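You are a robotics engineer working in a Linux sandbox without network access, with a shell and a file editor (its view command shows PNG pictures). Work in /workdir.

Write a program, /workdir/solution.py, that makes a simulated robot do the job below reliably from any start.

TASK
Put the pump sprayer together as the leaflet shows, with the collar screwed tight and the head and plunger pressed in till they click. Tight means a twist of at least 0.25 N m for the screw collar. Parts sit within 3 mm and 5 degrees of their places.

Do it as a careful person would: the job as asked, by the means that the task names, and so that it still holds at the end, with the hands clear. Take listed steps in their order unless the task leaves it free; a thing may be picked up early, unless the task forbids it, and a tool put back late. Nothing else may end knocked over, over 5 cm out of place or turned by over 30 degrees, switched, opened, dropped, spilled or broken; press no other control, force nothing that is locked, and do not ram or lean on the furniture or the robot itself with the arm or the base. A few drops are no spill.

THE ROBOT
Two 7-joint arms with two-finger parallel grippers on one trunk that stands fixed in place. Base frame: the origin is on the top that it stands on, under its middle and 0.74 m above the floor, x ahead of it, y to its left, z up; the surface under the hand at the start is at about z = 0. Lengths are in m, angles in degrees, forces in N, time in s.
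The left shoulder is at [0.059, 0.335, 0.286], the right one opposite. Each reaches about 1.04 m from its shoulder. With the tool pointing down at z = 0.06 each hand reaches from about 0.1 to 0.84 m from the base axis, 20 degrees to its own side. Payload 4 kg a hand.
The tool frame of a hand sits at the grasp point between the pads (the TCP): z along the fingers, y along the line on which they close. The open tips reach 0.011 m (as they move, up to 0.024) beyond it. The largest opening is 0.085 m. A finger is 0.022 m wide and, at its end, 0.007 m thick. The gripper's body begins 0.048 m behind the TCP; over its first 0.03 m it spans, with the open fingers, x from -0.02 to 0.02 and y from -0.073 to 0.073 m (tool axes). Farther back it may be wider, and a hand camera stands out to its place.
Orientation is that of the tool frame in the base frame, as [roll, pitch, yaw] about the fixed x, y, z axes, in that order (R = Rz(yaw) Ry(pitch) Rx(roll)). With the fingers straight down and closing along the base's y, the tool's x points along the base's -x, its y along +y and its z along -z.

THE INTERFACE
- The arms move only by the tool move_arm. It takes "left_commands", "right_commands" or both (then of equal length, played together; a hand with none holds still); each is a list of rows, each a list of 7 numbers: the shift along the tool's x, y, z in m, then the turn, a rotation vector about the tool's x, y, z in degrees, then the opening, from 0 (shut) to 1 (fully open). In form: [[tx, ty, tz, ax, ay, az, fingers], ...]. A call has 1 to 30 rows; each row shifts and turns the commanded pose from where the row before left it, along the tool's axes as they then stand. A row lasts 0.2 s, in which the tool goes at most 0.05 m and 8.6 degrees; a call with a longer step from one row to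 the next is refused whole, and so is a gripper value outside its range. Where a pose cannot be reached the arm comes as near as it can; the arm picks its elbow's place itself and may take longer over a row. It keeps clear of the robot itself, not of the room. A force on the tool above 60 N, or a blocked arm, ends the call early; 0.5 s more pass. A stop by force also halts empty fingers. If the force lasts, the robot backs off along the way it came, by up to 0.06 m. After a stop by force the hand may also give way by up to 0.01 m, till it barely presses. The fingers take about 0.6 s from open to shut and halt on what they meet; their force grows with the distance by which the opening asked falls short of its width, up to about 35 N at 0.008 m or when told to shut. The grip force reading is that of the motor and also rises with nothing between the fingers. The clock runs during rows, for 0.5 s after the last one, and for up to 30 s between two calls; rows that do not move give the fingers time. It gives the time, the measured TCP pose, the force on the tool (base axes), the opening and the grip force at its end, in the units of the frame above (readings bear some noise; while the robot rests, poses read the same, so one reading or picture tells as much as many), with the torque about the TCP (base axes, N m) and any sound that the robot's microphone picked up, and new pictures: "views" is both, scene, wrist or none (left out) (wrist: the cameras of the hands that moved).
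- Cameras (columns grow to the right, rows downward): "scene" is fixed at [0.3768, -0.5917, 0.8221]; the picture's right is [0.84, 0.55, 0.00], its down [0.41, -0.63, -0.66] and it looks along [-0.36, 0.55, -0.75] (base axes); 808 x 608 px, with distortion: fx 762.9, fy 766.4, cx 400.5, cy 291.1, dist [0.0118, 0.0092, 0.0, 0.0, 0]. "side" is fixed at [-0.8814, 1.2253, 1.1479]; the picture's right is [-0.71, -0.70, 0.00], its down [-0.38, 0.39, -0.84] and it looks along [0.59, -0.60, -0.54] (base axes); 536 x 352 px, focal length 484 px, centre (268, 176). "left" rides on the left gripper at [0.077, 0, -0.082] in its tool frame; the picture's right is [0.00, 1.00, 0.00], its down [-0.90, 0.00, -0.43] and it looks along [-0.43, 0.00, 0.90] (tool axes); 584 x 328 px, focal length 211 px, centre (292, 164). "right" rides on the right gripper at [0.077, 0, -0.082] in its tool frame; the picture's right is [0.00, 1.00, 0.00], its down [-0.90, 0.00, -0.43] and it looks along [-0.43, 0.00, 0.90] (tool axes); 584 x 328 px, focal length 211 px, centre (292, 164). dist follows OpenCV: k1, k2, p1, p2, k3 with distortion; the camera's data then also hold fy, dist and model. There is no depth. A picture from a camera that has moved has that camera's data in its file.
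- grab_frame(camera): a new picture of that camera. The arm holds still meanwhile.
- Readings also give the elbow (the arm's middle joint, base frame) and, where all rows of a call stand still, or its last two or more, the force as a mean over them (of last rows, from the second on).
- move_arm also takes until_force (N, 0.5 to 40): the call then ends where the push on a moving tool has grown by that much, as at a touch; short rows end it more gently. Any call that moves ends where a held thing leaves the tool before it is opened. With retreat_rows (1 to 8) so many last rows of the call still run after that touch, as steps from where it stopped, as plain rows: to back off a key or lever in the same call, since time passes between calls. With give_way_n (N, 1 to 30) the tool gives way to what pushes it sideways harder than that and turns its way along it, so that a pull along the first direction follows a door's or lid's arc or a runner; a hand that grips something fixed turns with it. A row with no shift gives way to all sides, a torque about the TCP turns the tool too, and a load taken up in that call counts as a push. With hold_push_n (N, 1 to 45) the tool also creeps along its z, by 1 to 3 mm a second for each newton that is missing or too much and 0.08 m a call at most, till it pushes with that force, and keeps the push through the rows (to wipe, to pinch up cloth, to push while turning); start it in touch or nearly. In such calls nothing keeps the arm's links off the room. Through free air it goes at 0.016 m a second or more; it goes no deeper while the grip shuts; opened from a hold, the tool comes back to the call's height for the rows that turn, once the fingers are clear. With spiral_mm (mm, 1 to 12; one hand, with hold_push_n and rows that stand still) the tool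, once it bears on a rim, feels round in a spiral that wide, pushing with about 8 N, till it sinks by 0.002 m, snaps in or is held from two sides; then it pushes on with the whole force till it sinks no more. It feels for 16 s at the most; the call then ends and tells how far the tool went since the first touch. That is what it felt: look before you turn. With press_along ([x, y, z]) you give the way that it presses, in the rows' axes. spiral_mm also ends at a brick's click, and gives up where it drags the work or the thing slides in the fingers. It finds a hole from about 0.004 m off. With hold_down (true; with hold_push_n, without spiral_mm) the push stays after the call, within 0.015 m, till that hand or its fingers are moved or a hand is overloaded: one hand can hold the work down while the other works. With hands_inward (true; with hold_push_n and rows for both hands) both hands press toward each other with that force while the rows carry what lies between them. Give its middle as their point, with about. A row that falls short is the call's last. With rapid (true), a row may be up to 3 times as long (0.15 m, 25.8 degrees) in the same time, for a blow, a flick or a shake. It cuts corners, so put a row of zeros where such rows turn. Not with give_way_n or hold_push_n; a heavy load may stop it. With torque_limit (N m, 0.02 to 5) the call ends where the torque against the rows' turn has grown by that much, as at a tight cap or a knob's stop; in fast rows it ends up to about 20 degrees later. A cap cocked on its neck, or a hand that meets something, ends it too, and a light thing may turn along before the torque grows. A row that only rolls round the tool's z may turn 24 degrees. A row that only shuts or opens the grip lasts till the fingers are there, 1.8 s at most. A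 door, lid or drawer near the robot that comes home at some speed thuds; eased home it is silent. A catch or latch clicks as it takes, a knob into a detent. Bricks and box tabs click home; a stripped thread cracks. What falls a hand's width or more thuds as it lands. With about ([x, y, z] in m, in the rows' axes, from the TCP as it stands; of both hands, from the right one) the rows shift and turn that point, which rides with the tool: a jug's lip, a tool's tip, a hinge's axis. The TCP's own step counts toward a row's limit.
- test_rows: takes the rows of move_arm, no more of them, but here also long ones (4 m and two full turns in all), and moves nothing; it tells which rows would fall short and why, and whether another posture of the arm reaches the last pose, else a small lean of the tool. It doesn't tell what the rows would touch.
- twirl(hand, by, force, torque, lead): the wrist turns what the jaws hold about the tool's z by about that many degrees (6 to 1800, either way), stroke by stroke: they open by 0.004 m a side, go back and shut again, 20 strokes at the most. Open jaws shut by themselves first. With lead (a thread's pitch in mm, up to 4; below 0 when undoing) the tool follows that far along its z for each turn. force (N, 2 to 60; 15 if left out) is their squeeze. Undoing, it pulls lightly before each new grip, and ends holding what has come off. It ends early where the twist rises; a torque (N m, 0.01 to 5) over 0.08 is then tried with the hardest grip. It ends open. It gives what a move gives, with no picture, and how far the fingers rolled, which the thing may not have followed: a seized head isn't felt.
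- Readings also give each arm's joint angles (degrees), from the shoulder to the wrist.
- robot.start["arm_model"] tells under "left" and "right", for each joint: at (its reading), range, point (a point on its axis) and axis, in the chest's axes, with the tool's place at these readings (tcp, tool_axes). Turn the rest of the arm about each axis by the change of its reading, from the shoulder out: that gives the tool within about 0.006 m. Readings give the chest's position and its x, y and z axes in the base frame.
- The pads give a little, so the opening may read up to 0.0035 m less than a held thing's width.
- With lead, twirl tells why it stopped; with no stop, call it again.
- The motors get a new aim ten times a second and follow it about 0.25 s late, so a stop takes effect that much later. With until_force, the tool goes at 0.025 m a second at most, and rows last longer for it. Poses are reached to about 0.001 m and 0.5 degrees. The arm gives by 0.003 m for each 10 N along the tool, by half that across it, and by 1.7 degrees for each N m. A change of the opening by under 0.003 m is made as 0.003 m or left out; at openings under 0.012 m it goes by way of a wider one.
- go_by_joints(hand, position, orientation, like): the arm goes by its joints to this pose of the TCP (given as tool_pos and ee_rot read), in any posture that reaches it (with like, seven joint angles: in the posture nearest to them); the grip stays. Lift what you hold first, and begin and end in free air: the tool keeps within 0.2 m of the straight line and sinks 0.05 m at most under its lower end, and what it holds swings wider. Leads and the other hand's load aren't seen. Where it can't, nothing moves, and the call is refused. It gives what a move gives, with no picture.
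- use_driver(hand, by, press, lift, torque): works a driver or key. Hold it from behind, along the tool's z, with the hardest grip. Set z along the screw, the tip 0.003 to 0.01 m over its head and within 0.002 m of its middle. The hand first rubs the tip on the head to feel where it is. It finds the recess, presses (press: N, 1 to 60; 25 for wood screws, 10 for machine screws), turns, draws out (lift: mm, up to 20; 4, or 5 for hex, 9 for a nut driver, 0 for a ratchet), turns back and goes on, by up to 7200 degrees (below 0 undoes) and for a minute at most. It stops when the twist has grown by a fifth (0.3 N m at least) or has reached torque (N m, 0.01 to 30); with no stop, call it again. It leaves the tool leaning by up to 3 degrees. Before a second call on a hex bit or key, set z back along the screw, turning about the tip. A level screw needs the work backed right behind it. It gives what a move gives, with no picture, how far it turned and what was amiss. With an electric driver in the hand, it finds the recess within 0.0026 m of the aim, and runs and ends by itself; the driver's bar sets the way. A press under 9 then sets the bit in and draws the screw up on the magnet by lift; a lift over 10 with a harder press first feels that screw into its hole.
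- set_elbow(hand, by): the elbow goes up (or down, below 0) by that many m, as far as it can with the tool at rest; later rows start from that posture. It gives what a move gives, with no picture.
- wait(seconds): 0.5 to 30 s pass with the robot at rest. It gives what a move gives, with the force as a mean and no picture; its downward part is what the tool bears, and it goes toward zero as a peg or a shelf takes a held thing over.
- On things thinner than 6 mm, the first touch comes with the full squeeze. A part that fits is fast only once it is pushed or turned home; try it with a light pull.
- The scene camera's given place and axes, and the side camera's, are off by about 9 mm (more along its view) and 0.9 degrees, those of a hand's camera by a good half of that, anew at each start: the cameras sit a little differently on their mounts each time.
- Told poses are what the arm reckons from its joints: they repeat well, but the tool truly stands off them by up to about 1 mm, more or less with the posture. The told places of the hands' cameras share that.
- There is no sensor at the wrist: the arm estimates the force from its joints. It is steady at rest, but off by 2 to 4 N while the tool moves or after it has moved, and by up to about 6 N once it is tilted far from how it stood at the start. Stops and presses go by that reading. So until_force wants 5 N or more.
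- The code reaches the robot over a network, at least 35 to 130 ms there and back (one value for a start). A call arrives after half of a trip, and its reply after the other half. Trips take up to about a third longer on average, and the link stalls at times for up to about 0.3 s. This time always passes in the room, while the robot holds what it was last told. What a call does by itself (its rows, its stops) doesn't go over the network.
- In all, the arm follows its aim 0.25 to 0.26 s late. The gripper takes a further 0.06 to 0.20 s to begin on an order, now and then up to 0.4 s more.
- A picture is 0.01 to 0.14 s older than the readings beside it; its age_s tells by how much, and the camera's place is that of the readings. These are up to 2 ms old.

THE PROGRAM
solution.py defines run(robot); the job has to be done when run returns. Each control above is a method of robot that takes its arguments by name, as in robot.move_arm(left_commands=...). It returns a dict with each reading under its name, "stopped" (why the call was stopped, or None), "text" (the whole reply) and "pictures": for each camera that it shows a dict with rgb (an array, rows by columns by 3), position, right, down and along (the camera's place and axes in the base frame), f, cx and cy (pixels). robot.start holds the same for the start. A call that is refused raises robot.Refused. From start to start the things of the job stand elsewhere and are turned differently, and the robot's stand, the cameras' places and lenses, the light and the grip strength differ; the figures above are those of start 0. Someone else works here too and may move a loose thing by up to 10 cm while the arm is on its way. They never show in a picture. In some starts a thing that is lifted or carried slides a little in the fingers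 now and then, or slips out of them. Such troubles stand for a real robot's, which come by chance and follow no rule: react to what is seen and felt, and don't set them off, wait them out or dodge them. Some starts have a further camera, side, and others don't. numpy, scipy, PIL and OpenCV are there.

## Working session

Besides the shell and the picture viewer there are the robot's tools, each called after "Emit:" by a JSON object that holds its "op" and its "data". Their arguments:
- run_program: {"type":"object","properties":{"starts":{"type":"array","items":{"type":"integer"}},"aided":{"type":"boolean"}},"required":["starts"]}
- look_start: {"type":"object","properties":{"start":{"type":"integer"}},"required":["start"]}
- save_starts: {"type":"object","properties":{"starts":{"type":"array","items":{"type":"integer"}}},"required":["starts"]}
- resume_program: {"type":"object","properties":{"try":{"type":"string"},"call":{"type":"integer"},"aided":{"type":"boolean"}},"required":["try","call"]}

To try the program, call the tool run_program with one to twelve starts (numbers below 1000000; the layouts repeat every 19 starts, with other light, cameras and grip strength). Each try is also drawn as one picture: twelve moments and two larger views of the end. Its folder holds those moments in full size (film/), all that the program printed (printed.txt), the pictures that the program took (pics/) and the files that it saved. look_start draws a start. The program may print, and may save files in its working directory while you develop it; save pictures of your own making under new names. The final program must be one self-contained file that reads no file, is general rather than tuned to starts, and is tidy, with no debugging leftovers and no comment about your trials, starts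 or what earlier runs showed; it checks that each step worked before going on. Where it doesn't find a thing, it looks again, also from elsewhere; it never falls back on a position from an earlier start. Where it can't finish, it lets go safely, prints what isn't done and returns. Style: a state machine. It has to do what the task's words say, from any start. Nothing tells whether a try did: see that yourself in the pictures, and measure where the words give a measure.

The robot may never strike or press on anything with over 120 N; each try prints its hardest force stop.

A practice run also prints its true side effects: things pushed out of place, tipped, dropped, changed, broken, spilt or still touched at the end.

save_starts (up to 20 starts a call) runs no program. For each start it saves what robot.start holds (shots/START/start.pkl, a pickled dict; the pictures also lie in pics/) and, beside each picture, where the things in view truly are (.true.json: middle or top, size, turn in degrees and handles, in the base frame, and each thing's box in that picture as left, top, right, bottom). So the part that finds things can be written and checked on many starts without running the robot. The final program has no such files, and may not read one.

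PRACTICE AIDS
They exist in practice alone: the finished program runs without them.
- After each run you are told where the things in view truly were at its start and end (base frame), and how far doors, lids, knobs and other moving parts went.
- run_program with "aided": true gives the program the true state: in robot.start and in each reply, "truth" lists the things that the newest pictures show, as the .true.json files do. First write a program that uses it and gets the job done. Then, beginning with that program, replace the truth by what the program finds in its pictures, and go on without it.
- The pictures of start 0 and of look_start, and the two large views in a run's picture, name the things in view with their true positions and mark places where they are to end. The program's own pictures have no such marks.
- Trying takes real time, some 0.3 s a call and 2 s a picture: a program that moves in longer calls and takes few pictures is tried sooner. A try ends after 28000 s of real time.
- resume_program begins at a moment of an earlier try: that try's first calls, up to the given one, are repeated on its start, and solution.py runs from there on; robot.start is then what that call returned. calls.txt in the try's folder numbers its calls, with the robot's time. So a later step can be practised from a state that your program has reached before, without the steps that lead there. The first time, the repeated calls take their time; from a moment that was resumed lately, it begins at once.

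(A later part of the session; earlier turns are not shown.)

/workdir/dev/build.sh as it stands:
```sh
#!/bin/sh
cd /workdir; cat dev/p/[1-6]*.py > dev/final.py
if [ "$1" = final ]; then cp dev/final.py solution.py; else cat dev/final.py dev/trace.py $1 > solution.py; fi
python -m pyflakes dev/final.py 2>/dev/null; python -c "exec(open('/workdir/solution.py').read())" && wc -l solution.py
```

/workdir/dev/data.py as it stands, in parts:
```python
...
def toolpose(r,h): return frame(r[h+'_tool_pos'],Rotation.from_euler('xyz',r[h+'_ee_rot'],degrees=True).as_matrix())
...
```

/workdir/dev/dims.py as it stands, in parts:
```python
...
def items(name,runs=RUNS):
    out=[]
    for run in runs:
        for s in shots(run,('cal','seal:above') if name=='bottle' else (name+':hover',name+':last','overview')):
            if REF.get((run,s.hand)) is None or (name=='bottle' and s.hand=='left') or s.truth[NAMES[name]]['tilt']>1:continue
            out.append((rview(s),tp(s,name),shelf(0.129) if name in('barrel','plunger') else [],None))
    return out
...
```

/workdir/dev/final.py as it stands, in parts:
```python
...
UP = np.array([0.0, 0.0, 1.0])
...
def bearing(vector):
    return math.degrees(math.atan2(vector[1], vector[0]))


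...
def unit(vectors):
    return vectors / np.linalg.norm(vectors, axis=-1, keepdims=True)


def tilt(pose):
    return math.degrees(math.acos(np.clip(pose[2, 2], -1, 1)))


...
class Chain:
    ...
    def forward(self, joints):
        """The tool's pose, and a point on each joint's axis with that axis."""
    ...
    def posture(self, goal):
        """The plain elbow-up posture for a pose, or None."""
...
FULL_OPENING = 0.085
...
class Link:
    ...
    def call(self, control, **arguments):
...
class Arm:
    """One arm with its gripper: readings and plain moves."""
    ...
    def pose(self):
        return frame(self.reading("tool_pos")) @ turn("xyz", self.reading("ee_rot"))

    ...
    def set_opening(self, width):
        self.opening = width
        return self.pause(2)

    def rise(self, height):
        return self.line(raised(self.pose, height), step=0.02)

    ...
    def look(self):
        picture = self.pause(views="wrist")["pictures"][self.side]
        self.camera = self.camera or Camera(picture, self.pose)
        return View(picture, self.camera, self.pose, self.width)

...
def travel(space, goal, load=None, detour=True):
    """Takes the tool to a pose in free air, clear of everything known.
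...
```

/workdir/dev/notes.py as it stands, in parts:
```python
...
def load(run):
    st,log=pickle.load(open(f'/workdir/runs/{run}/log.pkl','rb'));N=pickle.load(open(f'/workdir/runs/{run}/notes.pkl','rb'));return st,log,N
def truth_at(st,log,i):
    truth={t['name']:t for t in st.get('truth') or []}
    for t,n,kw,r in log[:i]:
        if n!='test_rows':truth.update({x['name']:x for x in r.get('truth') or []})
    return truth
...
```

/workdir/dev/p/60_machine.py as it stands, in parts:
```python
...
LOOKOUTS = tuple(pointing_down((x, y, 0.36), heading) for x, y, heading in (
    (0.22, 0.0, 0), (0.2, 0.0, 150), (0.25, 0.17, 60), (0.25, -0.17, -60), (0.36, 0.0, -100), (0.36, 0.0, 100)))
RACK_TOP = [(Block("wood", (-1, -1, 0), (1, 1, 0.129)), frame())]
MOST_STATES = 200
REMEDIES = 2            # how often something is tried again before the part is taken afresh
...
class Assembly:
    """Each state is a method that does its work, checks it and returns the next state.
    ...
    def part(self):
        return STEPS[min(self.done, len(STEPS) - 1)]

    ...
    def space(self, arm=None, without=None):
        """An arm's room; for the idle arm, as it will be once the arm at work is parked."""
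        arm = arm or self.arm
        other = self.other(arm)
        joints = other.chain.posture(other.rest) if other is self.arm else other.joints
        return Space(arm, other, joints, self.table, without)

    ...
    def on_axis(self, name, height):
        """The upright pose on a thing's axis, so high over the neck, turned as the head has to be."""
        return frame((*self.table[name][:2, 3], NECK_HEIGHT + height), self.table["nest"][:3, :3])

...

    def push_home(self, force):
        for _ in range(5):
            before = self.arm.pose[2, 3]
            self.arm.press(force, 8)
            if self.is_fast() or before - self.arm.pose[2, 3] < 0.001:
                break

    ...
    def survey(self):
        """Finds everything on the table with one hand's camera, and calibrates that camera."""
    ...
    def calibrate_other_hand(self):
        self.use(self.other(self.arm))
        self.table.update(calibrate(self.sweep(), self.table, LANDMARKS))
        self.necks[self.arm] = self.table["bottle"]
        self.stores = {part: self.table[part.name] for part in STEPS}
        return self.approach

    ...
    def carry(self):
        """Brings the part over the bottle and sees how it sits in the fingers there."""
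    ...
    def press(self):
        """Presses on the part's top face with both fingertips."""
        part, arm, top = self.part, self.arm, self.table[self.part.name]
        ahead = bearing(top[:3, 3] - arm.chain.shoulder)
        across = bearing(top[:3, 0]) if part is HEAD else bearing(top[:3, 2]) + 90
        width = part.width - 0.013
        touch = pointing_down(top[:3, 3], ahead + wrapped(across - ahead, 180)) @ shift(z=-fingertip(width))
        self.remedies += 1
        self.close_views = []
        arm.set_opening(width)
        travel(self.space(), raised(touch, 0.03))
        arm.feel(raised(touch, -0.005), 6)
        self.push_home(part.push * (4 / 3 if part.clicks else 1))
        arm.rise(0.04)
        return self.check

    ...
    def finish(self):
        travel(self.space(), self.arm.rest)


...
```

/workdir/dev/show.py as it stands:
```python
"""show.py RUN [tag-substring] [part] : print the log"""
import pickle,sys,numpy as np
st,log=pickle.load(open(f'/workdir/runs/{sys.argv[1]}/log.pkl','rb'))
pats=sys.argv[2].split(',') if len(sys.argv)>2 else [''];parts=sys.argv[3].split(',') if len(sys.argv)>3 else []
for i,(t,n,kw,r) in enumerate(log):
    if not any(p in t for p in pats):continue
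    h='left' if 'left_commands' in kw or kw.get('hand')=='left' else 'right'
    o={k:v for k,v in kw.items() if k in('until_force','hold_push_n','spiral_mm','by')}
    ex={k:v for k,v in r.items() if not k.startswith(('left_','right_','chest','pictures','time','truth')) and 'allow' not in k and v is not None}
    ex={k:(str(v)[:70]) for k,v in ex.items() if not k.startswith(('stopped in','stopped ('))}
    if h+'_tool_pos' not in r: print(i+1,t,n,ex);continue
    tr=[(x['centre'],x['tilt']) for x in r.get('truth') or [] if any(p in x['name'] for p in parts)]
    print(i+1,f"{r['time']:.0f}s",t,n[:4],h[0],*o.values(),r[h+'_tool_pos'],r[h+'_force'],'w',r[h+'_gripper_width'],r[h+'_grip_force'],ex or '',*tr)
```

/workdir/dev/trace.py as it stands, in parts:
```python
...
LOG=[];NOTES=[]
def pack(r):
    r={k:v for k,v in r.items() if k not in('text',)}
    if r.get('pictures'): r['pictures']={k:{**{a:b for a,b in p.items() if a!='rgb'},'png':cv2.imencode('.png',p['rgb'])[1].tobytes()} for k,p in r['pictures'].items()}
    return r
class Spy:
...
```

Emit:
{"op": "run_program", "data": {"starts": [131,132,133,134,135,136,137,138,139,140,141,142], "aided": true}}

```text
start 131: the program ran to its end; ended at 596 s after 184 calls; force stops 0; side effects: none; picture: runs/021_start131/film.png
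truly, at the start (base frame, m): neck seal middle [0.141, 0.185, 0.006], turned -93.0 degrees; pump barrel middle [0.23, 0.27, 0.092], turned -90.0 degrees; screw collar middle [0.166, -0.161, 0.011], turned -62.0 degrees; sprayer head middle [0.25, -0.248, 0.025], turned -90.0 degrees; pump plunger middle [0.23, 0.21, 0.099], turned -90.0 degrees; sprayer leaflet middle [0.479, -0.026, 0.133], turned -71.0 degrees; sprayer bottle middle [0.21, 0.0, 0.069], turned -90.0 degrees; glass polish tub middle [0.58, 0.52, 0.045], turned -72.0 degrees
truly, at the end (base frame, m): neck seal middle [0.21, 0.001, 0.127], turned -89.0 degrees; pump barrel middle [0.21, 0.001, 0.095], turned -94.0 degrees; screw collar middle [0.21, 0.0, 0.13], turned -67.0 degrees; sprayer head middle [0.21, 0.003, 0.156], turned -90.0 degrees; pump plunger middle [0.21, 0.001, 0.142], turned -126.0 degrees; glass polish tub middle [0.58, 0.52, 0.045], turned -72.0 degrees
The sprayer is assembled.

start 132: the program ran to its end; ended at 603 s after 188 calls; force stops 0; side effects: none; picture: runs/021_start132/film.png
truly, at the start (base frame, m): neck seal middle [0.039, 0.197, 0.006], turned -101.0 degrees; pump barrel middle [0.23, 0.27, 0.092], turned -90.0 degrees; screw collar middle [0.089, -0.159, 0.011], turned -78.0 degrees; sprayer head middle [0.25, -0.248, 0.025], turned -90.0 degrees; pump plunger middle [0.23, 0.21, 0.099], turned -90.0 degrees; sprayer leaflet middle [0.453, 0.074, 0.133], turned -109.0 degrees; sprayer bottle middle [0.21, 0.0, 0.069], turned -90.0 degrees
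truly, at the end (base frame, m): neck seal middle [0.21, 0.0, 0.127], turned -137.0 degrees; pump barrel middle [0.21, 0.0, 0.095], turned -93.0 degrees; screw collar middle [0.21, 0.0, 0.13], turned -56.0 degrees; sprayer head middle [0.21, 0.002, 0.156], turned -91.0 degrees; pump plunger middle [0.21, 0.0, 0.142], turned -104.0 degrees; glass polish tub middle [0.58, 0.52, 0.045], turned -72.0 degrees
lift (plunger): it has slipped out of the fingers
The sprayer is assembled.

start 133: the program ran to its end; ended at 592 s after 179 calls; force stops 0; side effects: none; picture: runs/021_start133/film.png
truly, at the start (base frame, m): neck seal middle [0.061, 0.23, 0.006], turned -125.0 degrees; pump barrel middle [0.18, 0.32, 0.092], turned -90.0 degrees; screw collar middle [0.074, -0.215, 0.011], turned -102.0 degrees; sprayer head middle [0.2, -0.198, 0.025], turned -90.0 degrees; pump plunger middle [0.18, 0.26, 0.099], turned -90.0 degrees; sprayer leaflet middle [0.372, -0.073, 0.133], turned -87.0 degrees; glass polish tub middle [0.53, 0.57, 0.045], turned -72.0 degrees; sprayer bottle middle [0.16, 0.05, 0.069], turned -90.0 degrees
truly, at the end (base frame, m): pump barrel middle [0.159, 0.051, 0.095], turned -78.0 degrees; screw collar middle [0.16, 0.05, 0.13], turned -105.0 degrees; sprayer head middle [0.159, 0.053, 0.157], turned -90.0 degrees; pump plunger middle [0.159, 0.051, 0.142], turned -100.0 degrees; glass polish tub middle [0.53, 0.57, 0.045], turned -72.0 degrees
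The sprayer is assembled.

start 134: the program ran to its end; ended at 561 s after 167 calls; force stops 0; side effects: none; picture: runs/021_start134/film.png
truly, at the start (base frame, m): neck seal middle [0.095, 0.189, 0.006], turned -88.0 degrees; pump barrel middle [0.23, 0.27, 0.092], turned -90.0 degrees; screw collar middle [0.131, -0.245, 0.011], turned -59.0 degrees; sprayer head middle [0.25, -0.248, 0.025], turned -90.0 degrees; pump plunger middle [0.23, 0.21, 0.099], turned -90.0 degrees; sprayer leaflet middle [0.476, -0.063, 0.133], turned -97.0 degrees; sprayer bottle middle [0.21, 0.0, 0.069], turned -90.0 degrees
truly, at the end (base frame, m): neck seal middle [0.211, 0.0, 0.127], turned -123.0 degrees; pump barrel middle [0.211, 0.0, 0.095], turned -98.0 degrees; screw collar middle [0.21, 0.0, 0.13], turned -43.0 degrees; sprayer head middle [0.211, 0.002, 0.157], turned -90.0 degrees; pump plunger middle [0.211, 0.0, 0.142], turned -120.0 degrees; glass polish tub middle [0.58, 0.52, 0.045], turned -72.0 degrees
The sprayer is assembled.

start 135: the program ran to its end; ended at 3486 s after 587 calls; force stops 0; side effects: none; picture: runs/021_start135/film.png
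truly, at the start (base frame, m): neck seal middle [0.111, 0.189, 0.006], turned -61.0 degrees; pump barrel middle [0.23, 0.27, 0.092], turned -90.0 degrees; screw collar middle [0.132, -0.137, 0.011], turned -85.0 degrees; sprayer head middle [0.25, -0.248, 0.025], turned -90.0 degrees; pump plunger middle [0.23, 0.21, 0.099], turned -90.0 degrees; sprayer leaflet middle [0.483, -0.043, 0.133], turned -74.0 degrees; sprayer bottle middle [0.21, 0.0, 0.069], turned -90.0 degrees; glass polish tub middle [0.58, 0.52, 0.045], turned -72.0 degrees
truly, at the end (base frame, m): neck seal middle [0.21, 0.001, 0.127], turned -90.0 degrees; pump barrel middle [0.231, 0.105, 0.053], turned -74.0 degrees; screw collar middle [0.132, -0.137, 0.011], turned -85.0 degrees; sprayer head middle [0.25, -0.248, 0.025], turned -90.0 degrees; pump plunger middle [0.23, 0.21, 0.099], turned -90.0 degrees; glass polish tub middle [0.58, 0.52, 0.045], turned -72.0 degrees
is no way to take it
approach (barrel): there is no way to take it
approach (barrel): there is no way to take it
approach (barrel): there is no way to take it
approach (barrel): there is no way to take it
approach (barrel): there is no way to take it
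approach (barrel): there is no way to take it
approach (barrel): there is no way to take it
approach (barrel): there is no way to take it
approach (barrel): there is no way to take it
approach (barrel): there is no way to take it
approach (barrel): there is no way to take it
approach (barrel): there is no way to take it
approach (barrel): there is no way to take it
approach (barrel): there is no way to take it
approach (barrel): there is no way to take it
approach (barrel): there is no way to take it
approach (barrel): there is no way to take it
approach (barrel): there is no way to take it
approach (barrel): there is no way to take it
approach (barrel): there is no way to take it
approach (barrel): there is no way to take it
approach (barrel): there is no way to take it
approach (barrel): there is no way to take it
approach (barrel): there is no way to take it
approach (barrel): there is no way to take it
approach (barrel): there is no way to take it
approach (barrel): there is no way to take it
approach (barrel): there is no way to take it
approach (barrel): there is no way to take it
approach (barrel): there is no way to take it
approach (barrel): there is no way to take it
approach (barrel): there is no way to take it
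approach (barrel): there is no way to take it
approach (barrel): there is no way to take it
approach (barrel): there is no way to take it
approach (barrel): there is no way to take it
approach (barrel): there is no way to take it
approach (barrel): there is no way to take it
approach (barrel): there is no way to take it
approach (barrel): there is no way to take it
approach (barrel): there is no way to take it
approach (barrel): there is no way to take it
approach (barrel): there is no way to take it
approach (barrel): there is no way to take it
approach (barrel): there is no way to take it
approach (barrel): there is no way to take it
approach (barrel): there is no way to take it
approach (barrel): there is no way to take it
approach (barrel): there is no way to take it
approach (barrel): there is no way to take it
approach (barrel): there is no way to take it
approach (barrel): there is no way to take it
approach (barrel): there is no way to take it
Not done: barrel, collar, head, plunger.

start 136: the program ran to its end; ended at 565 s after 169 calls; force stops 0; side effects: none; picture: runs/021_start136/film.png
truly, at the start (base frame, m): neck seal middle [0.215, 0.111, 0.006], turned -83.0 degrees; pump barrel middle [0.23, 0.27, 0.092], turned -90.0 degrees; screw collar middle [0.162, -0.128, 0.011], turned -128.0 degrees; sprayer head middle [0.25, -0.248, 0.025], turned -90.0 degrees; pump plunger middle [0.23, 0.21, 0.099], turned -90.0 degrees; sprayer leaflet middle [0.472, -0.028, 0.133], turned -99.0 degrees; sprayer bottle middle [0.21, 0.0, 0.069], turned -90.0 degrees; glass polish tub middle [0.58, 0.52, 0.045], turned -72.0 degrees
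truly, at the end (base frame, m): neck seal middle [0.21, -0.001, 0.127], turned -121.0 degrees; pump barrel middle [0.21, 0.0, 0.095], turned -94.0 degrees; screw collar middle [0.21, 0.0, 0.13], turned -125.0 degrees; sprayer head middle [0.21, 0.002, 0.156], turned -90.0 degrees; pump plunger middle [0.21, 0.0, 0.142], turned -120.0 degrees; glass polish tub middle [0.58, 0.52, 0.045], turned -72.0 degrees
The sprayer is assembled.

start 137: the program ran to its end; ended at 547 s after 169 calls; force stops 0; side effects: none; picture: runs/021_start137/film.png
truly, at the start (base frame, m): neck seal middle [0.162, 0.144, 0.006], turned -112.0 degrees; pump barrel middle [0.23, 0.27, 0.092], turned -90.0 degrees; screw collar middle [0.011, -0.11, 0.011], turned -68.0 degrees; sprayer head middle [0.25, -0.248, 0.025], turned -90.0 degrees; pump plunger middle [0.23, 0.21, 0.099], turned -90.0 degrees; sprayer leaflet middle [0.501, -0.122, 0.133], turned -81.0 degrees; sprayer bottle middle [0.21, 0.0, 0.069], turned -90.0 degrees
truly, at the end (base frame, m): neck seal middle [0.211, 0.0, 0.127], turned -115.0 degrees; pump barrel middle [0.211, 0.0, 0.095], turned -91.0 degrees; screw collar middle [0.21, 0.0, 0.13], turned -47.0 degrees; sprayer head middle [0.211, 0.002, 0.157], turned -90.0 degrees; pump plunger middle [0.211, 0.0, 0.142], turned -120.0 degrees; glass polish tub middle [0.58, 0.52, 0.045], turned -72.0 degrees
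The sprayer is assembled.

start 138: the program ran to its end; ended at 544 s after 167 calls; force stops 0; side effects: none; picture: runs/021_start138/film.png
truly, at the start (base frame, m): neck seal middle [0.032, 0.084, 0.006], turned -73.0 degrees; pump barrel middle [0.23, 0.27, 0.092], turned -90.0 degrees; screw collar middle [0.072, -0.177, 0.011], turned -78.0 degrees; sprayer head middle [0.25, -0.248, 0.025], turned -90.0 degrees; pump plunger middle [0.23, 0.21, 0.099], turned -90.0 degrees; sprayer leaflet middle [0.443, 0.076, 0.133], turned -91.0 degrees; sprayer bottle middle [0.21, 0.0, 0.069], turned -90.0 degrees; glass polish tub middle [0.58, 0.52, 0.045], turned -72.0 degrees
truly, at the end (base frame, m): neck seal middle [0.21, -0.001, 0.127], turned -106.0 degrees; pump barrel middle [0.21, -0.001, 0.095], turned -99.0 degrees; screw collar middle [0.21, 0.0, 0.13], turned -63.0 degrees; sprayer head middle [0.211, 0.001, 0.156], turned -90.0 degrees; pump plunger middle [0.21, -0.001, 0.142], turned -121.0 degrees
The sprayer is assembled.

start 139: the program ran to its end; ended at 559 s after 169 calls; force stops 0; side effects: none; picture: runs/021_start139/film.png
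truly, at the start (base frame, m): neck seal middle [0.095, 0.065, 0.006], turned -108.0 degrees; pump barrel middle [0.23, 0.27, 0.092], turned -90.0 degrees; screw collar middle [0.103, -0.151, 0.011], turned -61.0 degrees; sprayer head middle [0.25, -0.248, 0.025], turned -90.0 degrees; pump plunger middle [0.23, 0.21, 0.099], turned -90.0 degrees; sprayer leaflet middle [0.447, 0.098, 0.133], turned -98.0 degrees; sprayer bottle middle [0.21, 0.0, 0.069], turned -90.0 degrees; glass polish tub middle [0.58, 0.52, 0.045], turned -72.0 degrees
truly, at the end (base frame, m): neck seal middle [0.21, 0.001, 0.127], turned -119.0 degrees; pump barrel middle [0.211, 0.001, 0.095], turned -100.0 degrees; screw collar middle [0.21, 0.0, 0.13], turned -41.0 degrees; sprayer head middle [0.211, 0.003, 0.156], turned -90.0 degrees; pump plunger middle [0.211, 0.001, 0.142], turned -121.0 degrees; glass polish tub middle [0.58, 0.52, 0.045], turned -72.0 degrees
The sprayer is assembled.

start 140: the program ran to its end; ended at 648 s after 204 calls; force stops 0; side effects: none; picture: runs/021_start140/film.png
truly, at the start (base frame, m): neck seal middle [0.212, 0.108, 0.006], turned -67.0 degrees; pump barrel middle [0.23, 0.27, 0.092], turned -90.0 degrees; screw collar middle [0.013, -0.108, 0.011], turned -66.0 degrees; sprayer head middle [0.25, -0.248, 0.025], turned -90.0 degrees; pump plunger middle [0.23, 0.21, 0.099], turned -90.0 degrees; sprayer leaflet middle [0.481, 0.056, 0.133], turned -101.0 degrees; sprayer bottle middle [0.21, 0.0, 0.069], turned -90.0 degrees; glass polish tub middle [0.58, 0.52, 0.045], turned -72.0 degrees
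truly, at the end (base frame, m): neck seal middle [0.21, -0.001, 0.127], turned -80.0 degrees; pump barrel middle [0.209, -0.001, 0.095], turned -88.0 degrees; screw collar middle [0.21, -0.001, 0.13], turned -51.0 degrees; sprayer head middle [0.209, 0.001, 0.157], turned -90.0 degrees; pump plunger middle [0.209, -0.001, 0.142], turned -121.0 degrees; glass polish tub middle [0.58, 0.52, 0.045], turned -72.0 degrees
lift (barrel): it has slipped out of the fingers
take (collar): it is not where it was last seen
The sprayer is assembled.

start 141: the program ran to its end; ended at 641 s after 200 calls; force stops 0; side effects: none; picture: runs/021_start141/film.png
truly, at the start (base frame, m): neck seal middle [0.081, 0.244, 0.006], turned -93.0 degrees; pump barrel middle [0.23, 0.27, 0.092], turned -90.0 degrees; screw collar middle [0.089, -0.197, 0.011], turned -69.0 degrees; sprayer head middle [0.25, -0.248, 0.025], turned -90.0 degrees; pump plunger middle [0.23, 0.21, 0.099], turned -90.0 degrees; sprayer leaflet middle [0.467, -0.084, 0.133], turned -70.0 degrees; sprayer bottle middle [0.21, 0.0, 0.069], turned -90.0 degrees; glass polish tub middle [0.58, 0.52, 0.045], turned -72.0 degrees
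truly, at the end (base frame, m): neck seal middle [0.21, -0.001, 0.127], turned -83.0 degrees; pump barrel middle [0.209, -0.001, 0.095], turned -97.0 degrees; screw collar middle [0.21, 0.0, 0.13], turned -69.0 degrees; sprayer head middle [0.209, 0.001, 0.156], turned -90.0 degrees; pump plunger middle [0.209, -0.001, 0.142], turned -120.0 degrees; glass polish tub middle [0.58, 0.52, 0.045], turned -72.0 degrees
approach (collar): it is not where it was last seen
The sprayer is assembled.

start 142: the program ran to its end; ended at 554 s after 170 calls; force stops 0; side effects: none; picture: runs/021_start142/film.png
truly, at the start (base frame, m): neck seal middle [0.145, 0.13, 0.006], turned -110.0 degrees; pump barrel middle [0.23, 0.17, 0.092], turned -90.0 degrees; screw collar middle [0.036, -0.176, 0.011], turned -91.0 degrees; sprayer head middle [0.25, -0.348, 0.025], turned -90.0 degrees; pump plunger middle [0.23, 0.11, 0.099], turned -90.0 degrees; sprayer leaflet middle [0.503, -0.011, 0.133], turned -98.0 degrees; sprayer bottle middle [0.21, -0.1, 0.069], turned -90.0 degrees
truly, at the end (base frame, m): neck seal middle [0.21, -0.1, 0.127], turned -136.0 degrees; pump barrel middle [0.21, -0.099, 0.095], turned -99.0 degrees; screw collar middle [0.21, -0.1, 0.13], turned -72.0 degrees; sprayer head middle [0.211, -0.097, 0.157], turned -90.0 degrees; pump plunger middle [0.21, -0.099, 0.142], turned -100.0 degrees
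The sprayer is assembled.
```

```bash
cd /workdir; export OMP_NUM_THREADS=1; head -4 runs/021_start135/printed.txt | cut -c1-200; python dev/show.py 021_start135 barrel: barrel 2>&1 | cut -c1-230 | head -16; python dev/notes.py 021_start135 55 90|head -12; for r in 020_start125 020_start126 021_start131 021_start133; do echo $r; python dev/notes.py $r | awk '{printf "%s:%s ",$5,$6}' | sed 's/plunger/pl/g;s/barrel/ba/g;s/collar/co/g;s/approach/app/g'; echo; done
```

```text
take (seal): it is not where it was last seen
carry (barrel): a move was cut short: stopped (right hand): the held thing left the tool; the commanded pose is now the measured one
approach (barrel): there is no way to take it
approach (barrel): there is no way to take it
95 294s barrel:approach move r [0.2098, 0.0001, 0.1811] [0.1, 0.0, 2.3] w 0.0455 0.0  ([0.23, 0.27, 0.092], 0)
96 300s barrel:approach go_b r [0.229, 0.2682, 0.2259] [1.5, 0.4, -1.1] w 0.0455 0.1  ([0.23, 0.27, 0.092], 0)
97 301s barrel:approach move r [0.2292, 0.268, 0.2261] [1.5, 0.3, -0.9] w 0.0455 0.0  ([0.23, 0.27, 0.092], 0)
98 302s barrel:take move r [0.2309, 0.27, 0.1974] [0.3, 0.7, 1.1] w 0.0455 0.0  ([0.23, 0.27, 0.092], 0)
99 304s barrel:take move r 10 [0.2298, 0.2703, 0.1659] [0.1, 0.0, 1.1] w 0.0455 0.0  ([0.23, 0.27, 0.092], 0)
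100 304s barrel:take move r [0.2298, 0.2703, 0.1663] [0.3, -0.1, 1.2] w 0.0455 0.0  ([0.23, 0.27, 0.092], 0)
101 306s barrel:take move r [0.2298, 0.2704, 0.1663] [0.3, 0.0, 1.2] w 0.0223 35.9  ([0.23, 0.27, 0.092], 0)
102 312s barrel:lift move r 12 [0.2298, 0.2705, 0.3015] [0.5, -1.4, -1.2] w 0.0223 36.2  ([0.23, 0.27, 0.227], 0)
103 313s barrel:carry move r [0.2302, 0.2712, 0.3398] [1.4, -0.4, 0.3] w 0.0223 36.3  ([0.23, 0.27, 0.265], 0)
104 316s barrel:carry go_b r [0.2335, 0.1068, 0.3731] [0.4, 0.6, 0.3] w 0.0 27.3 {'stopped': 'stopped (right hand): the held thing left the tool; the commanded pose', 'heard': 'thud'} ([0.231, 0.105, 0.053], 50)
105 317s barrel:recover move r [0.2334, 0.1072, 0.3726] [1.4, 0.7, -0.3] w 0.0455 0.0  ([0.231, 0.105, 0.053], 50)
106 318s barrel:recover move r [0.2335, 0.107, 0.432] [0.6, -0.1, -1.3] w 0.0455 0.1  ([0.231, 0.105, 0.053], 50)
107 319s barrel:search move r [0.2335, 0.1069, 0.4319] [0.5, -0.2, -1.0] w 0.0851 0.0  ([0.231, 0.105, 0.053], 50)
108 323s barrel:search go_b r [0.2202, 0.0006, 0.3602] [0.8, 1.4, 0.9] w 0.0851 0.0  ([0.231, 0.105, 0.053], 50)
109 324s barrel:search move r [0.22, -0.0005, 0.3597] [1.2, 1.1, 0.1] w 0.0851 0.1  ([0.231, 0.105, 0.053], 50)
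110 325s barrel:search move r [0.2201, -0.0002, 0.3595] [1.0, 1.2, 0.1] w 0.0851 0.1  ([0.231, 0.105, 0.053], 50)
55 187s cpu1 r seal approach est [0.038 0.232 0.006] t0 err [-0.8 -1.3  0. ] t0 
59 192s cpu0 r seal take est [0.038 0.231 0.006] t0 
60 194s cpu0 r seal lift est [0.038 0.231 0.045] t0 err [-1.2 -1.5 -0.1] t1 
62 198s cpu0 r seal carry est [0.21  0.    0.159] t0 err [-2.2 -0.5  0.3] t1 
67 204s cpu0 r seal fit est [ 0.21  -0.     0.135] t0 
72 226s cpu1 r seal check est [0.211 0.    0.131] t13 err [-0.4  0.1 -1.4] t14 0.88 
78 240s cpu0 r seal press est [0.211 0.    0.131] t13 
83 259s cpu0 r seal check est [0.21 0.   0.13] t12 err [-0.1  0.4 -1.5] t13 0.9 
89 272s cpu0 r seal press est [0.21 0.   0.13] t12 
020_start125
seal:survey seal:calibrate_other_hand seal:app seal:take seal:lift seal:carry seal:fit seal:check seal:press seal:check ba:app ba:take ba:lift ba:carry ba:fit ba:check co:app co:take co:lift co:carry co:fit co:check co:tighten co:check head:app head:take head:lift head:carry head:fit head:check pl:app pl:take pl:lift pl:carry pl:fit pl:check pl:finish 
020_start126
seal:survey seal:calibrate_other_hand seal:app seal:take seal:recover seal:search seal:app seal:take seal:lift seal:carry seal:fit seal:check seal:press seal:check seal:press seal:check seal:app seal:take seal:lift seal:carry seal:fit seal:check ba:app ba:take ba:lift ba:carry ba:fit ba:check co:app co:take co:lift co:carry co:fit co:check co:tighten co:check head:app head:take head:lift head:carry head:fit head:check pl:app pl:take pl:lift pl:carry pl:fit pl:check pl:finish 
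021_start131
seal:survey seal:calibrate_other_hand seal:app seal:take seal:lift seal:carry seal:fit seal:check seal:press seal:check ba:app ba:take ba:lift ba:carry ba:fit ba:check co:app co:take co:lift co:carry co:fit co:check co:tighten co:check head:app head:take head:lift head:carry head:fit head:check pl:app pl:take pl:lift pl:carry pl:fit pl:check pl:finish 
021_start133
seal:survey seal:calibrate_other_hand seal:app seal:take seal:lift seal:carry seal:fit seal:check ba:app ba:take ba:lift ba:carry ba:fit ba:check co:app co:take co:lift co:carry co:fit co:check co:tighten co:check head:app head:take head:lift head:carry head:fit head:check pl:app pl:take pl:lift pl:carry pl:fit pl:check pl:finish 
```

View /workdir/runs/021_start135/film/11_3486s.png

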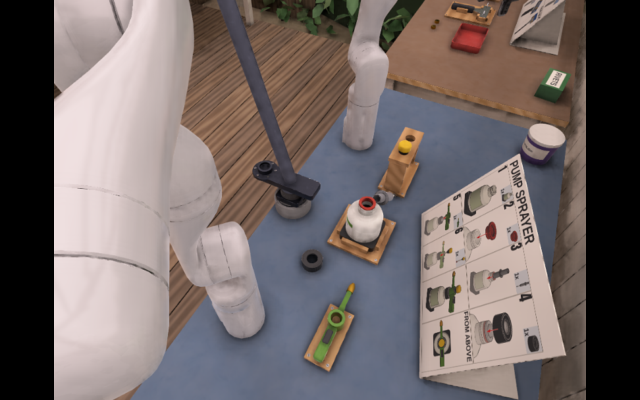

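```bash
cd /workdir; export OMP_NUM_THREADS=1; python - <<'E'
exec(open('dev/notes.py').read().split("if __name__")[0])
import glob
for f in sorted(glob.glob('runs/01[89]*/notes.pkl')+glob.glob('runs/02*/notes.pkl')):
    run=f.split('/')[1];st,log,N=load(run);o=[]
    for n in N:
        if n['part']=='seal' and n['state'] in('carry','check','press'):
            T=truth_at(st,log,n['i']);tr=T[NAMES['seal']];b=T['sprayer bottle']['centre']
            off=((np.array(tr['centre'])-b)*1e3)[:2].round().astype(int)
            if n['state']=='carry':
                r=[x[3] for x in log[:n['i']] if 'left_tool_pos' in x[3]][-1];P=toolpose(r,n['arm'])
                loc=P[:3,:3].T@np.r_[off,0];o.append('%s lean%.0f off%s t%d'%(n['arm'][0],math.degrees(math.asin(P[2,0])),loc[:2].round().astype(int),tr['tilt']))
            elif n['state']=='check':o.append('> %s z%.3f t%d'%(off,tr['centre'][2],tr['tilt']))
    if len(o)>2 or 1: print(run[9:],*o)
    for t,nm,kw,r in log:
        if 'left the tool' in str(r.get('stopped')): print('    SLIP',t,r[kw.get('hand') or ('left' if 'left_commands' in kw else 'right')+'_tool_pos'] if 0 else r[(kw.get('hand') or ('left' if 'left_commands' in kw else 'right'))+'_tool_pos'])
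E
```

```text
100 r lean-10 off[-1 -1] t0 > [0 0] z0.127 t0
101 r lean10 off[-1  0] t1 > [1 0] z0.127 t0
102 r lean0 off[0 1] t1 > [-1  0] z0.127 t0
104 r lean-15 off[-1  0] t2 > [0 0] z0.127 t0
105 r lean0 off[0 0] t3 > [-1  1] z0.127 t0
106 r lean-25 off[-2  1] t0 > [0 0] z0.132 t13 > [0 1] z0.127 t0
    SLIP plunger:carry [0.2194, 0.217, 0.2717]
107 r lean0 off[0 0] t1 > [1 0] z0.127 t0
108 r lean0 off[-1  0] t1 > [-1  0] z0.127 t0
109 r lean25 off[-1  0] t0 > [0 0] z0.127 t0
110 r lean5 off[-1  0] t0 > [-1  0] z0.127 t0
111 r lean-5 off[0 0] t2 > [0 0] z0.127 t0
    SLIP plunger:carry [0.2261, 0.2122, 0.2732]
112 r lean-15 off[0 0] t2 > [0 0] z0.127 t0
106 r lean-25 off[-2  0] t0 > [0 0] z0.132 t13 > [0 0] z0.127 t0
111 r lean0 off[-1  0] t0 > [1 0] z0.127 t0
113 r lean0 off[-1  0] t1 > [0 0] z0.127 t0
114 r lean-15 off[-1  0] t1 > [1 1] z0.127 t0
    SLIP head:press [0.1613, 0.0488, 0.2027]
115 r lean-0 off[-1  0] t0 > [0 1] z0.127 t0
116 r lean-0 off[-1  1] t0 > [1 0] z0.127 t0
117 r lean-5 off[-1  1] t1 > [ 0 -1] z0.127 t0
118 r lean10 off[-1  0] t0 > [0 1] z0.127 t0
15 r lean5 off[-1  0] t1 > [0 0] z0.132 t13 > [0 0] z0.127 t0
26 r lean0 off[0 0] t1 > [0 0] z0.127 t0
30 r lean-30 off[-1  0] t3 > [-1  0] z0.127 t0
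    SLIP barrel:lift [0.2302, 0.2708, 0.2033]
49 r lean-25 off[-2 -2] t0 > [0 0] z0.127 t0
119 r lean-10 off[-1  0] t1 > [0 0] z0.127 t0
120 r lean5 off[0 0] t0 > [ 0 -1] z0.127 t0
121 r lean0 off[1 1] t2 > [-1  0] z0.127 t0
122 r lean-25 off[0 0] t0 > [0 0] z0.127 t0
123 r lean-15 off[0 1] t1 > [0 1] z0.127 t0
124 r lean-20 off[-1  0] t1 > [0 0] z0.132 t13 > [0 0] z0.127 t0
125 r lean-25 off[-3  1] t0 > [0 0] z0.132 t13 > [0 0] z0.127 t0
126 r lean-25 off[-3  0] t2 > [0 0] z0.132 t13 > [0 0] z0.132 t13 > [0 0] z0.132 t13 r lean-0 off[ 0 -1] t1 > [0 0] z0.127 t0
127 r lean0 off[0 0] t0 > [0 0] z0.127 t0
128 r lean20 off[0 0] t1 > [1 0] z0.127 t0
129 r lean0 off[-1  0] t0 > [-1  0] z0.127 t0
130 r lean-5 off[-1  1] t1 > [-1  0] z0.127 t0
131 r lean-15 off[-1 -1] t10 > [0 0] z0.132 t13 > [0 0] z0.127 t0
132 r lean-0 off[-1  0] t1 > [-1  0] z0.127 t0
    SLIP plunger:lift [0.2304, 0.2103, 0.2326]
133 r lean-16 off[-1  1] t1 > [ 1 -1] z0.127 t0
134 r lean0 off[-2 -2] t1 > [ 0 -1] z0.127 t0
135 r lean-20 off[-2  1] t1 > [1 0] z0.132 t14 > [0 0] z0.132 t13 > [0 1] z0.127 t0
    SLIP barrel:carry [0.2335, 0.1068, 0.3731]
136 r lean-5 off[-1  0] t0 > [ 0 -1] z0.127 t0
137 r lean10 off[0 0] t1 > [0 0] z0.127 t0
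138 r lean-10 off[-1  0] t1 > [0 0] z0.127 t0
139 r lean10 off[1 0] t1 > [1 0] z0.127 t0
140 r lean0 off[0 0] t0 > [0 0] z0.127 t0
    SLIP barrel:lift [0.2297, 0.2707, 0.2547]
141 r lean-30 off[0 1] t0 > [0 0] z0.132 t13 > [0 0] z0.127 t0
142 r lean-15 off[-1  0] t1 > [ 0 -1] z0.127 t0
```

```bash
cd /workdir; export OMP_NUM_THREADS=1; for r in 020_start126 021_start135 020_start125; do python dev/show.py $r seal:press seal 2>&1 | grep -E "move [lr] (6|8.0) " | sed "s/{'stopped.*'}/STOP/" | cut -c1-200; done; python - <<'E'
exec(open('dev/notes.py').read().split("if __name__")[0])
for run in ('020_start126','021_start135','020_start125'):
    st,log,N=load(run)
    for n in N:
        if n['part']=='seal' and n['state']=='check':
            p=n['table']['seal'];tr=truth_at(st,log,n['i'])[NAMES['seal']];print(run,n['i'],round(tilt(p)),round(bearing(p[:3,2])),p[:3,3].round(4),{k:v for k,v in tr.items() if k in('centre','tilt','turn','yaw')})
print(tr)
E
```

```text
76 241s seal:press move r 6 [0.2113, 0.0019, 0.1653] [1.0, 1.5, 1.8] w 0.0271 0.4 STOP ([0.21, 0.0, 0.131], 13)
77 243s seal:press move r 8.0 [0.2111, 0.0017, 0.1652] [0.5, 0.9, 7.9] w 0.0276 1.3  ([0.21, 0.0, 0.132], 11)
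86 272s seal:press move r 6 [0.2106, 0.0019, 0.1652] [1.2, 0.9, 0.5] w 0.0276 0.7 STOP ([0.21, 0.0, 0.131], 13)
87 274s seal:press move r 8.0 [0.2107, 0.0021, 0.1651] [0.8, -0.5, 6.5] w 0.0276 1.0  ([0.21, 0.0, 0.131], 13)
75 234s seal:press move r 6 [0.2099, 0.0003, 0.1649] [0.9, -0.2, 1.7] w 0.0275 0.1 STOP ([0.21, 0.0, 0.133], 10)
76 237s seal:press move r 8.0 [0.2104, 0.0003, 0.1639] [3.1, 0.1, 7.0] w 0.0284 2.4  ([0.21, 0.0, 0.134], 4)
77 239s seal:press move r 8.0 [0.2113, 0.0005, 0.1639] [4.3, 0.1, 8.8] w 0.0272 2.3  ([0.211, 0.001, 0.135], 1)
86 267s seal:press move r 6 [0.2086, -0.0005, 0.1649] [1.8, 0.8, 1.9] w 0.0272 0.5 STOP ([0.21, 0.0, 0.132], 13)
87 269s seal:press move r 8.0 [0.2091, 0.0, 0.1558] [-0.6, -1.4, 7.3] w 0.0272 0.5  ([0.21, 0.001, 0.127], 0)
88 271s seal:press move r 8.0 [0.2091, 0.0, 0.1558] [-0.7, -1.5, 7.6] w 0.0272 0.1  ([0.21, 0.001, 0.127], 0)
61 208s seal:press move r 6 [0.2095, 0.0, 0.1638] [-1.1, 1.6, 0.3] w 0.0266 0.1 STOP ([0.209, 0.0, 0.127], 0)
62 210s seal:press move r 8.0 [0.209, 0.001, 0.1566] [0.1, 1.6, 6.7] w 0.0266 0.9  ([0.209, 0.0, 0.127], 0)
63 213s seal:press move r 8.0 [0.209, 0.0011, 0.1566] [-0.1, 1.1, 8.9] w 0.0266 0.0  ([0.21, 0.0, 0.127], 0)
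020_start126 73 12 55 [0.2107 0.0013 0.1362] {'centre': [0.21, 0.0, 0.132], 'yaw': -107.0, 'tilt': 13}
020_start126 83 12 58 [0.2107 0.0017 0.1365] {'centre': [0.21, 0.0, 0.132], 'yaw': -107.0, 'tilt': 13}
020_start126 93 0 0 [0.2109 0.0014 0.137 ] {'centre': [0.21, 0.0, 0.132], 'yaw': -107.0, 'tilt': 13}
020_start126 114 0 -19 [0.2104 0.0005 0.1321] {'centre': [0.21, 0.0, 0.127], 'yaw': -102.0, 'tilt': 0}
021_start135 72 13 178 [0.2093 0.0001 0.1365] {'centre': [0.211, 0.0, 0.132], 'yaw': -91.0, 'tilt': 14}
021_start135 83 12 -175 [0.2086 0.0003 0.1363] {'centre': [0.21, 0.0, 0.132], 'yaw': -92.0, 'tilt': 13}
021_start135 94 0 20 [0.2095 0.0008 0.132 ] {'centre': [0.21, 0.001, 0.127], 'yaw': -90.0, 'tilt': 0}
020_start125 58 14 179 [0.2088 0.0005 0.1358] {'centre': [0.21, 0.0, 0.132], 'yaw': -117.0, 'tilt': 13}
020_start125 69 1 -3 [0.2092 0.0007 0.1313] {'centre': [0.21, 0.0, 0.127], 'yaw': -118.0, 'tilt': 0}
{'name': 'neck seal', 'centre': [0.21, 0.0, 0.127], 'size': [0.041, 0.041, 0.012], 'yaw': -118.0, 'tilt': 0, 'foot_top_z': [0.121, 0.133]}
```

```bash
cd /workdir; python - <<'E'
def sub(path, old, new, count=1):
    s=open(path).read()
    assert old in s, (path, old)
    open(path,'w').write(s.replace(old,new,count))
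m='dev/p/60_machine.py'
sub(m,'''    def push_home(self, force):
        for _ in range(5):
            before = self.arm.pose[2, 3]
            self.arm.press(force, 8)
''','''    def push_home(self, force, way=-UP):
        for _ in range(5):
            before = self.arm.pose[2, 3]
            self.arm.press(force, 8, way)
''')
sub(m,'''"""Presses on the part's top face with both fingertips."""''','''"""Presses on the part's top face with both fingertips, drawing a cocked part's high side in to the hole."""''')
sub(m,'''        self.push_home(part.push * (4 / 3 if part.clicks else 1))
''','''        self.push_home(part.push * 4 / 3, unit(top[:3, 2] * (2, 2, -1)))
''')
sub(m,'MOST_STATES = 200','MOST_STATES = 120')
E
cat > dev/e_drop.py <<'E'

import random
def run(robot):
    spy=Spy(robot);A=Assembly(spy)
    rnd=random.Random(int(abs(robot.start['left_joint angles'][0])*1000+robot.start['pictures']['scene']['rgb'].sum()))
    class Dropped(Exception):pass
    swing=Arm.swing
    def dropping(arm,goal,joints):
        j=arm.joints+(joints-arm.joints)*rnd.uniform(0.15,0.85)
        swing(arm,arm.chain.forward(j)[0],j);arm.set_opening(FULL_OPENING);raise Dropped
    try:
        A.survey();A.calibrate_other_hand()
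        for k in (0,2,3,1,4):
            A.done=k;A.measure_host=lambda:True
            try:
                s=A.approach
                for _ in range(12):
                    if s==A.carry:break
                    try:s=s()
                    except Setback as e: print(e);s=A.recover
                Arm.swing=dropping
                A.on_axis=lambda n,h:Assembly.on_axis(A,'bottle',h)
                try:A.carry()
                except Dropped:pass
                finally:Arm.swing=swing
                A.grip=None;spy.tag='dropped';A.link.call('wait',seconds=2);A.table.pop(A.part.name);A.arm.rise(0.05)
            except Setback as e:print('X',e)
        spy.tag='lookout'
        for p in LOOKOUTS:
            if A.arm.chain.posture(p) is not None:
                travel(A.space(),p);A.arm.look()
        A.done=0;A.finish()
    finally:
        pickle.dump((pack(robot.start),LOG),open('log.pkl','wb'));pickle.dump(NOTES,open('notes.pkl','wb'))
E
dev/build.sh dev/e_drop.py
```

```text
1536 solution.py
```

Emit:
{"op": "run_program", "data": {"starts": [200,201,202,203,204,205,206,207], "aided": true}}

```text
start 200: the program ran to its end; ended at 351 s after 111 calls; force stops 0; side effects: none; picture: runs/022_start200/film.png
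truly, at the start (base frame, m): neck seal middle [0.139, 0.11, 0.006], turned -58.0 degrees; pump barrel middle [0.23, 0.27, 0.092], turned -90.0 degrees; screw collar middle [0.11, -0.227, 0.011], turned -52.0 degrees; sprayer head middle [0.25, -0.248, 0.025], turned -90.0 degrees; pump plunger middle [0.23, 0.21, 0.099], turned -90.0 degrees; sprayer leaflet middle [0.531, 0.068, 0.133], turned -90.0 degrees; sprayer bottle middle [0.21, 0.0, 0.069], turned -90.0 degrees
truly, at the end (base frame, m): neck seal middle [0.19, 0.453, 0.006], turned -107.0 degrees; pump barrel middle [-0.012, 0.127, 0.016], turned 43.0 degrees; screw collar middle [0.151, -0.166, 0.011], turned -62.0 degrees; sprayer head middle [0.277, -0.089, 0.019], turned -177.0 degrees; pump plunger middle [0.103, 0.044, 0.013], turned 129.0 degrees; glass polish tub middle [0.58, 0.52, 0.045], turned -72.0 degrees

start 201: the program ran to its end; ended at 349 s after 115 calls; force stops 0; side effects: pump collar on the floor; picture: runs/022_start201/film.png
truly, at the start (base frame, m): neck seal middle [0.168, 0.168, 0.006], turned -108.0 degrees; pump barrel middle [0.23, 0.27, 0.092], turned -90.0 degrees; screw collar middle [0.129, -0.101, 0.011], turned -94.0 degrees; sprayer head middle [0.25, -0.248, 0.025], turned -90.0 degrees; pump plunger middle [0.23, 0.21, 0.099], turned -90.0 degrees; sprayer leaflet middle [0.404, -0.103, 0.133], turned -90.0 degrees; sprayer bottle middle [0.21, 0.0, 0.069], turned -90.0 degrees; glass polish tub middle [0.58, 0.52, 0.045], turned -72.0 degrees
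truly, at the end (base frame, m): neck seal middle [0.126, 0.327, 0.006], turned -44.0 degrees; pump barrel middle [0.283, 0.153, 0.015], turned 159.0 degrees; screw collar middle [-0.023, -2.643, -0.834], turned -96.0 degrees; sprayer head middle [0.292, -0.027, 0.025], turned -98.0 degrees; pump plunger middle [0.263, 0.112, 0.017], turned -138.0 degrees; glass polish tub middle [0.58, 0.52, 0.045], turned -72.0 degrees

start 202: the program ran to its end; ended at 352 s after 114 calls; force stops 0; side effects: none; picture: runs/022_start202/film.png
truly, at the start (base frame, m): neck seal middle [0.055, 0.111, 0.006], turned -81.0 degrees; pump barrel middle [0.23, 0.27, 0.092], turned -90.0 degrees; screw collar middle [0.034, -0.103, 0.011], turned -82.0 degrees; sprayer head middle [0.25, -0.248, 0.025], turned -90.0 degrees; pump plunger middle [0.23, 0.21, 0.099], turned -90.0 degrees; sprayer leaflet middle [0.452, -0.031, 0.133], turned -74.0 degrees; glass polish tub middle [0.58, 0.52, 0.045], turned -72.0 degrees; sprayer bottle middle [0.21, 0.0, 0.069], turned -90.0 degrees
truly, at the end (base frame, m): neck seal middle [0.207, 0.134, 0.006], turned -108.0 degrees; pump barrel middle [0.154, 0.096, 0.016], turned 70.0 degrees; screw collar middle [0.15, -0.13, 0.011], turned 71.0 degrees; sprayer head middle [0.294, -0.147, 0.019], turned -141.0 degrees; pump plunger middle [0.24, 0.083, 0.059], turned -116.0 degrees; glass polish tub middle [0.58, 0.52, 0.045], turned -72.0 degrees

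start 203: the program ran to its end; ended at 460 s after 144 calls; force stops 0; side effects: none; picture: runs/022_start203/film.png
truly, at the start (base frame, m): neck seal middle [0.115, 0.158, 0.006], turned -56.0 degrees; pump barrel middle [0.23, 0.27, 0.092], turned -90.0 degrees; screw collar middle [0.167, -0.179, 0.011], turned -122.0 degrees; sprayer head middle [0.25, -0.248, 0.025], turned -90.0 degrees; pump plunger middle [0.23, 0.21, 0.099], turned -90.0 degrees; sprayer leaflet middle [0.482, 0.116, 0.133], turned -72.0 degrees; sprayer bottle middle [0.21, 0.0, 0.069], turned -90.0 degrees; glass polish tub middle [0.58, 0.52, 0.045], turned -72.0 degrees
truly, at the end (base frame, m): neck seal middle [0.183, 0.104, 0.006], turned -119.0 degrees; pump barrel middle [0.175, 0.214, 0.016], turned 172.0 degrees; screw collar middle [0.164, -0.283, 0.011], turned -71.0 degrees; sprayer head middle [0.304, -0.115, 0.019], turned -176.0 degrees; pump plunger middle [0.241, 0.098, 0.059], turned -108.0 degrees; glass polish tub middle [0.58, 0.52, 0.045], turned -72.0 degrees
it has slipped out of the fingers
it is not where it was last seen

start 204: the program ran to its end; ended at 366 s after 117 calls; force stops 0; side effects: pump barrel on the floor; picture: runs/022_start204/film.png
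truly, at the start (base frame, m): neck seal middle [0.13, 0.23, 0.006], turned -97.0 degrees; pump barrel middle [0.23, 0.27, 0.092], turned -90.0 degrees; screw collar middle [0.111, -0.144, 0.011], turned -113.0 degrees; sprayer head middle [0.25, -0.248, 0.025], turned -90.0 degrees; pump plunger middle [0.23, 0.21, 0.099], turned -90.0 degrees; sprayer leaflet middle [0.394, 0.057, 0.133], turned -90.0 degrees; sprayer bottle middle [0.21, 0.0, 0.069], turned -90.0 degrees
truly, at the end (base frame, m): neck seal middle [0.277, 0.14, 0.006], turned 120.0 degrees; pump barrel middle [-0.887, 0.033, -0.724], turned 115.0 degrees; screw collar middle [0.159, -0.125, 0.011], turned -106.0 degrees; sprayer head middle [0.241, -0.127, 0.027], turned -91.0 degrees; pump plunger middle [0.239, 0.115, 0.047], turned -119.0 degrees; glass polish tub middle [0.58, 0.52, 0.045], turned -72.0 degrees

start 205: the program ran to its end; ended at 394 s after 127 calls; force stops 0; side effects: none; picture: runs/022_start205/film.png
truly, at the start (base frame, m): neck seal middle [0.152, 0.093, 0.006], turned -56.0 degrees; pump barrel middle [0.23, 0.22, 0.092], turned -90.0 degrees; screw collar middle [0.05, -0.132, 0.011], turned -96.0 degrees; sprayer head middle [0.25, -0.298, 0.025], turned -90.0 degrees; pump plunger middle [0.23, 0.16, 0.099], turned -90.0 degrees; sprayer leaflet middle [0.418, -0.059, 0.133], turned -81.0 degrees; sprayer bottle middle [0.21, -0.05, 0.069], turned -90.0 degrees; glass polish tub middle [0.58, 0.47, 0.045], turned -72.0 degrees
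truly, at the end (base frame, m): neck seal middle [0.171, 0.09, 0.006], turned 14.0 degrees; pump barrel middle [0.39, 0.216, 0.016], turned 49.0 degrees; screw collar middle [0.087, -0.125, 0.011], turned -93.0 degrees; sprayer head middle [0.251, -0.147, 0.017], turned 174.0 degrees; pump plunger middle [0.277, 0.055, 0.013], turned -164.0 degrees
it is not where it was last seen

start 206: the program ran to its end; ended at 350 s after 114 calls; force stops 0; side effects: none; picture: runs/022_start206/film.png
truly, at the start (base frame, m): neck seal middle [0.038, 0.217, 0.006], turned -113.0 degrees; pump barrel middle [0.23, 0.27, 0.092], turned -90.0 degrees; screw collar middle [0.034, -0.193, 0.011], turned -76.0 degrees; sprayer head middle [0.25, -0.248, 0.025], turned -90.0 degrees; pump plunger middle [0.23, 0.21, 0.099], turned -90.0 degrees; sprayer leaflet middle [0.451, -0.062, 0.133], turned -73.0 degrees; sprayer bottle middle [0.21, 0.0, 0.069], turned -90.0 degrees
truly, at the end (base frame, m): neck seal middle [0.228, 0.139, 0.006], turned 27.0 degrees; pump barrel middle [0.328, 0.241, 0.018], turned 110.0 degrees; screw collar middle [0.129, -0.095, 0.011], turned 30.0 degrees; sprayer head middle [0.254, -0.106, 0.016], turned -131.0 degrees; pump plunger middle [0.458, 0.183, 0.013], turned -67.0 degrees; glass polish tub middle [0.58, 0.52, 0.045], turned -72.0 degrees

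start 207: the program ran to its end; ended at 351 s after 116 calls; force stops 0; side effects: none; picture: runs/022_start207/film.png
truly, at the start (base frame, m): neck seal middle [0.141, 0.185, 0.006], turned -93.0 degrees; pump barrel middle [0.23, 0.27, 0.092], turned -90.0 degrees; screw collar middle [0.166, -0.161, 0.011], turned -62.0 degrees; sprayer head middle [0.25, -0.248, 0.025], turned -90.0 degrees; pump plunger middle [0.23, 0.21, 0.099], turned -90.0 degrees; sprayer leaflet middle [0.479, -0.026, 0.133], turned -71.0 degrees; sprayer bottle middle [0.21, 0.0, 0.069], turned -90.0 degrees
truly, at the end (base frame, m): neck seal middle [0.286, 0.59, 0.02], turned 67.0 degrees; pump barrel middle [0.057, -0.034, 0.015], turned 165.0 degrees; screw collar middle [0.191, -0.111, 0.011], turned -66.0 degrees; sprayer head middle [0.281, -0.193, 0.019], turned -63.0 degrees; pump plunger middle [0.194, 0.15, 0.013], turned -109.0 degrees; glass polish tub middle [0.58, 0.52, 0.045], turned -72.0 degrees
```

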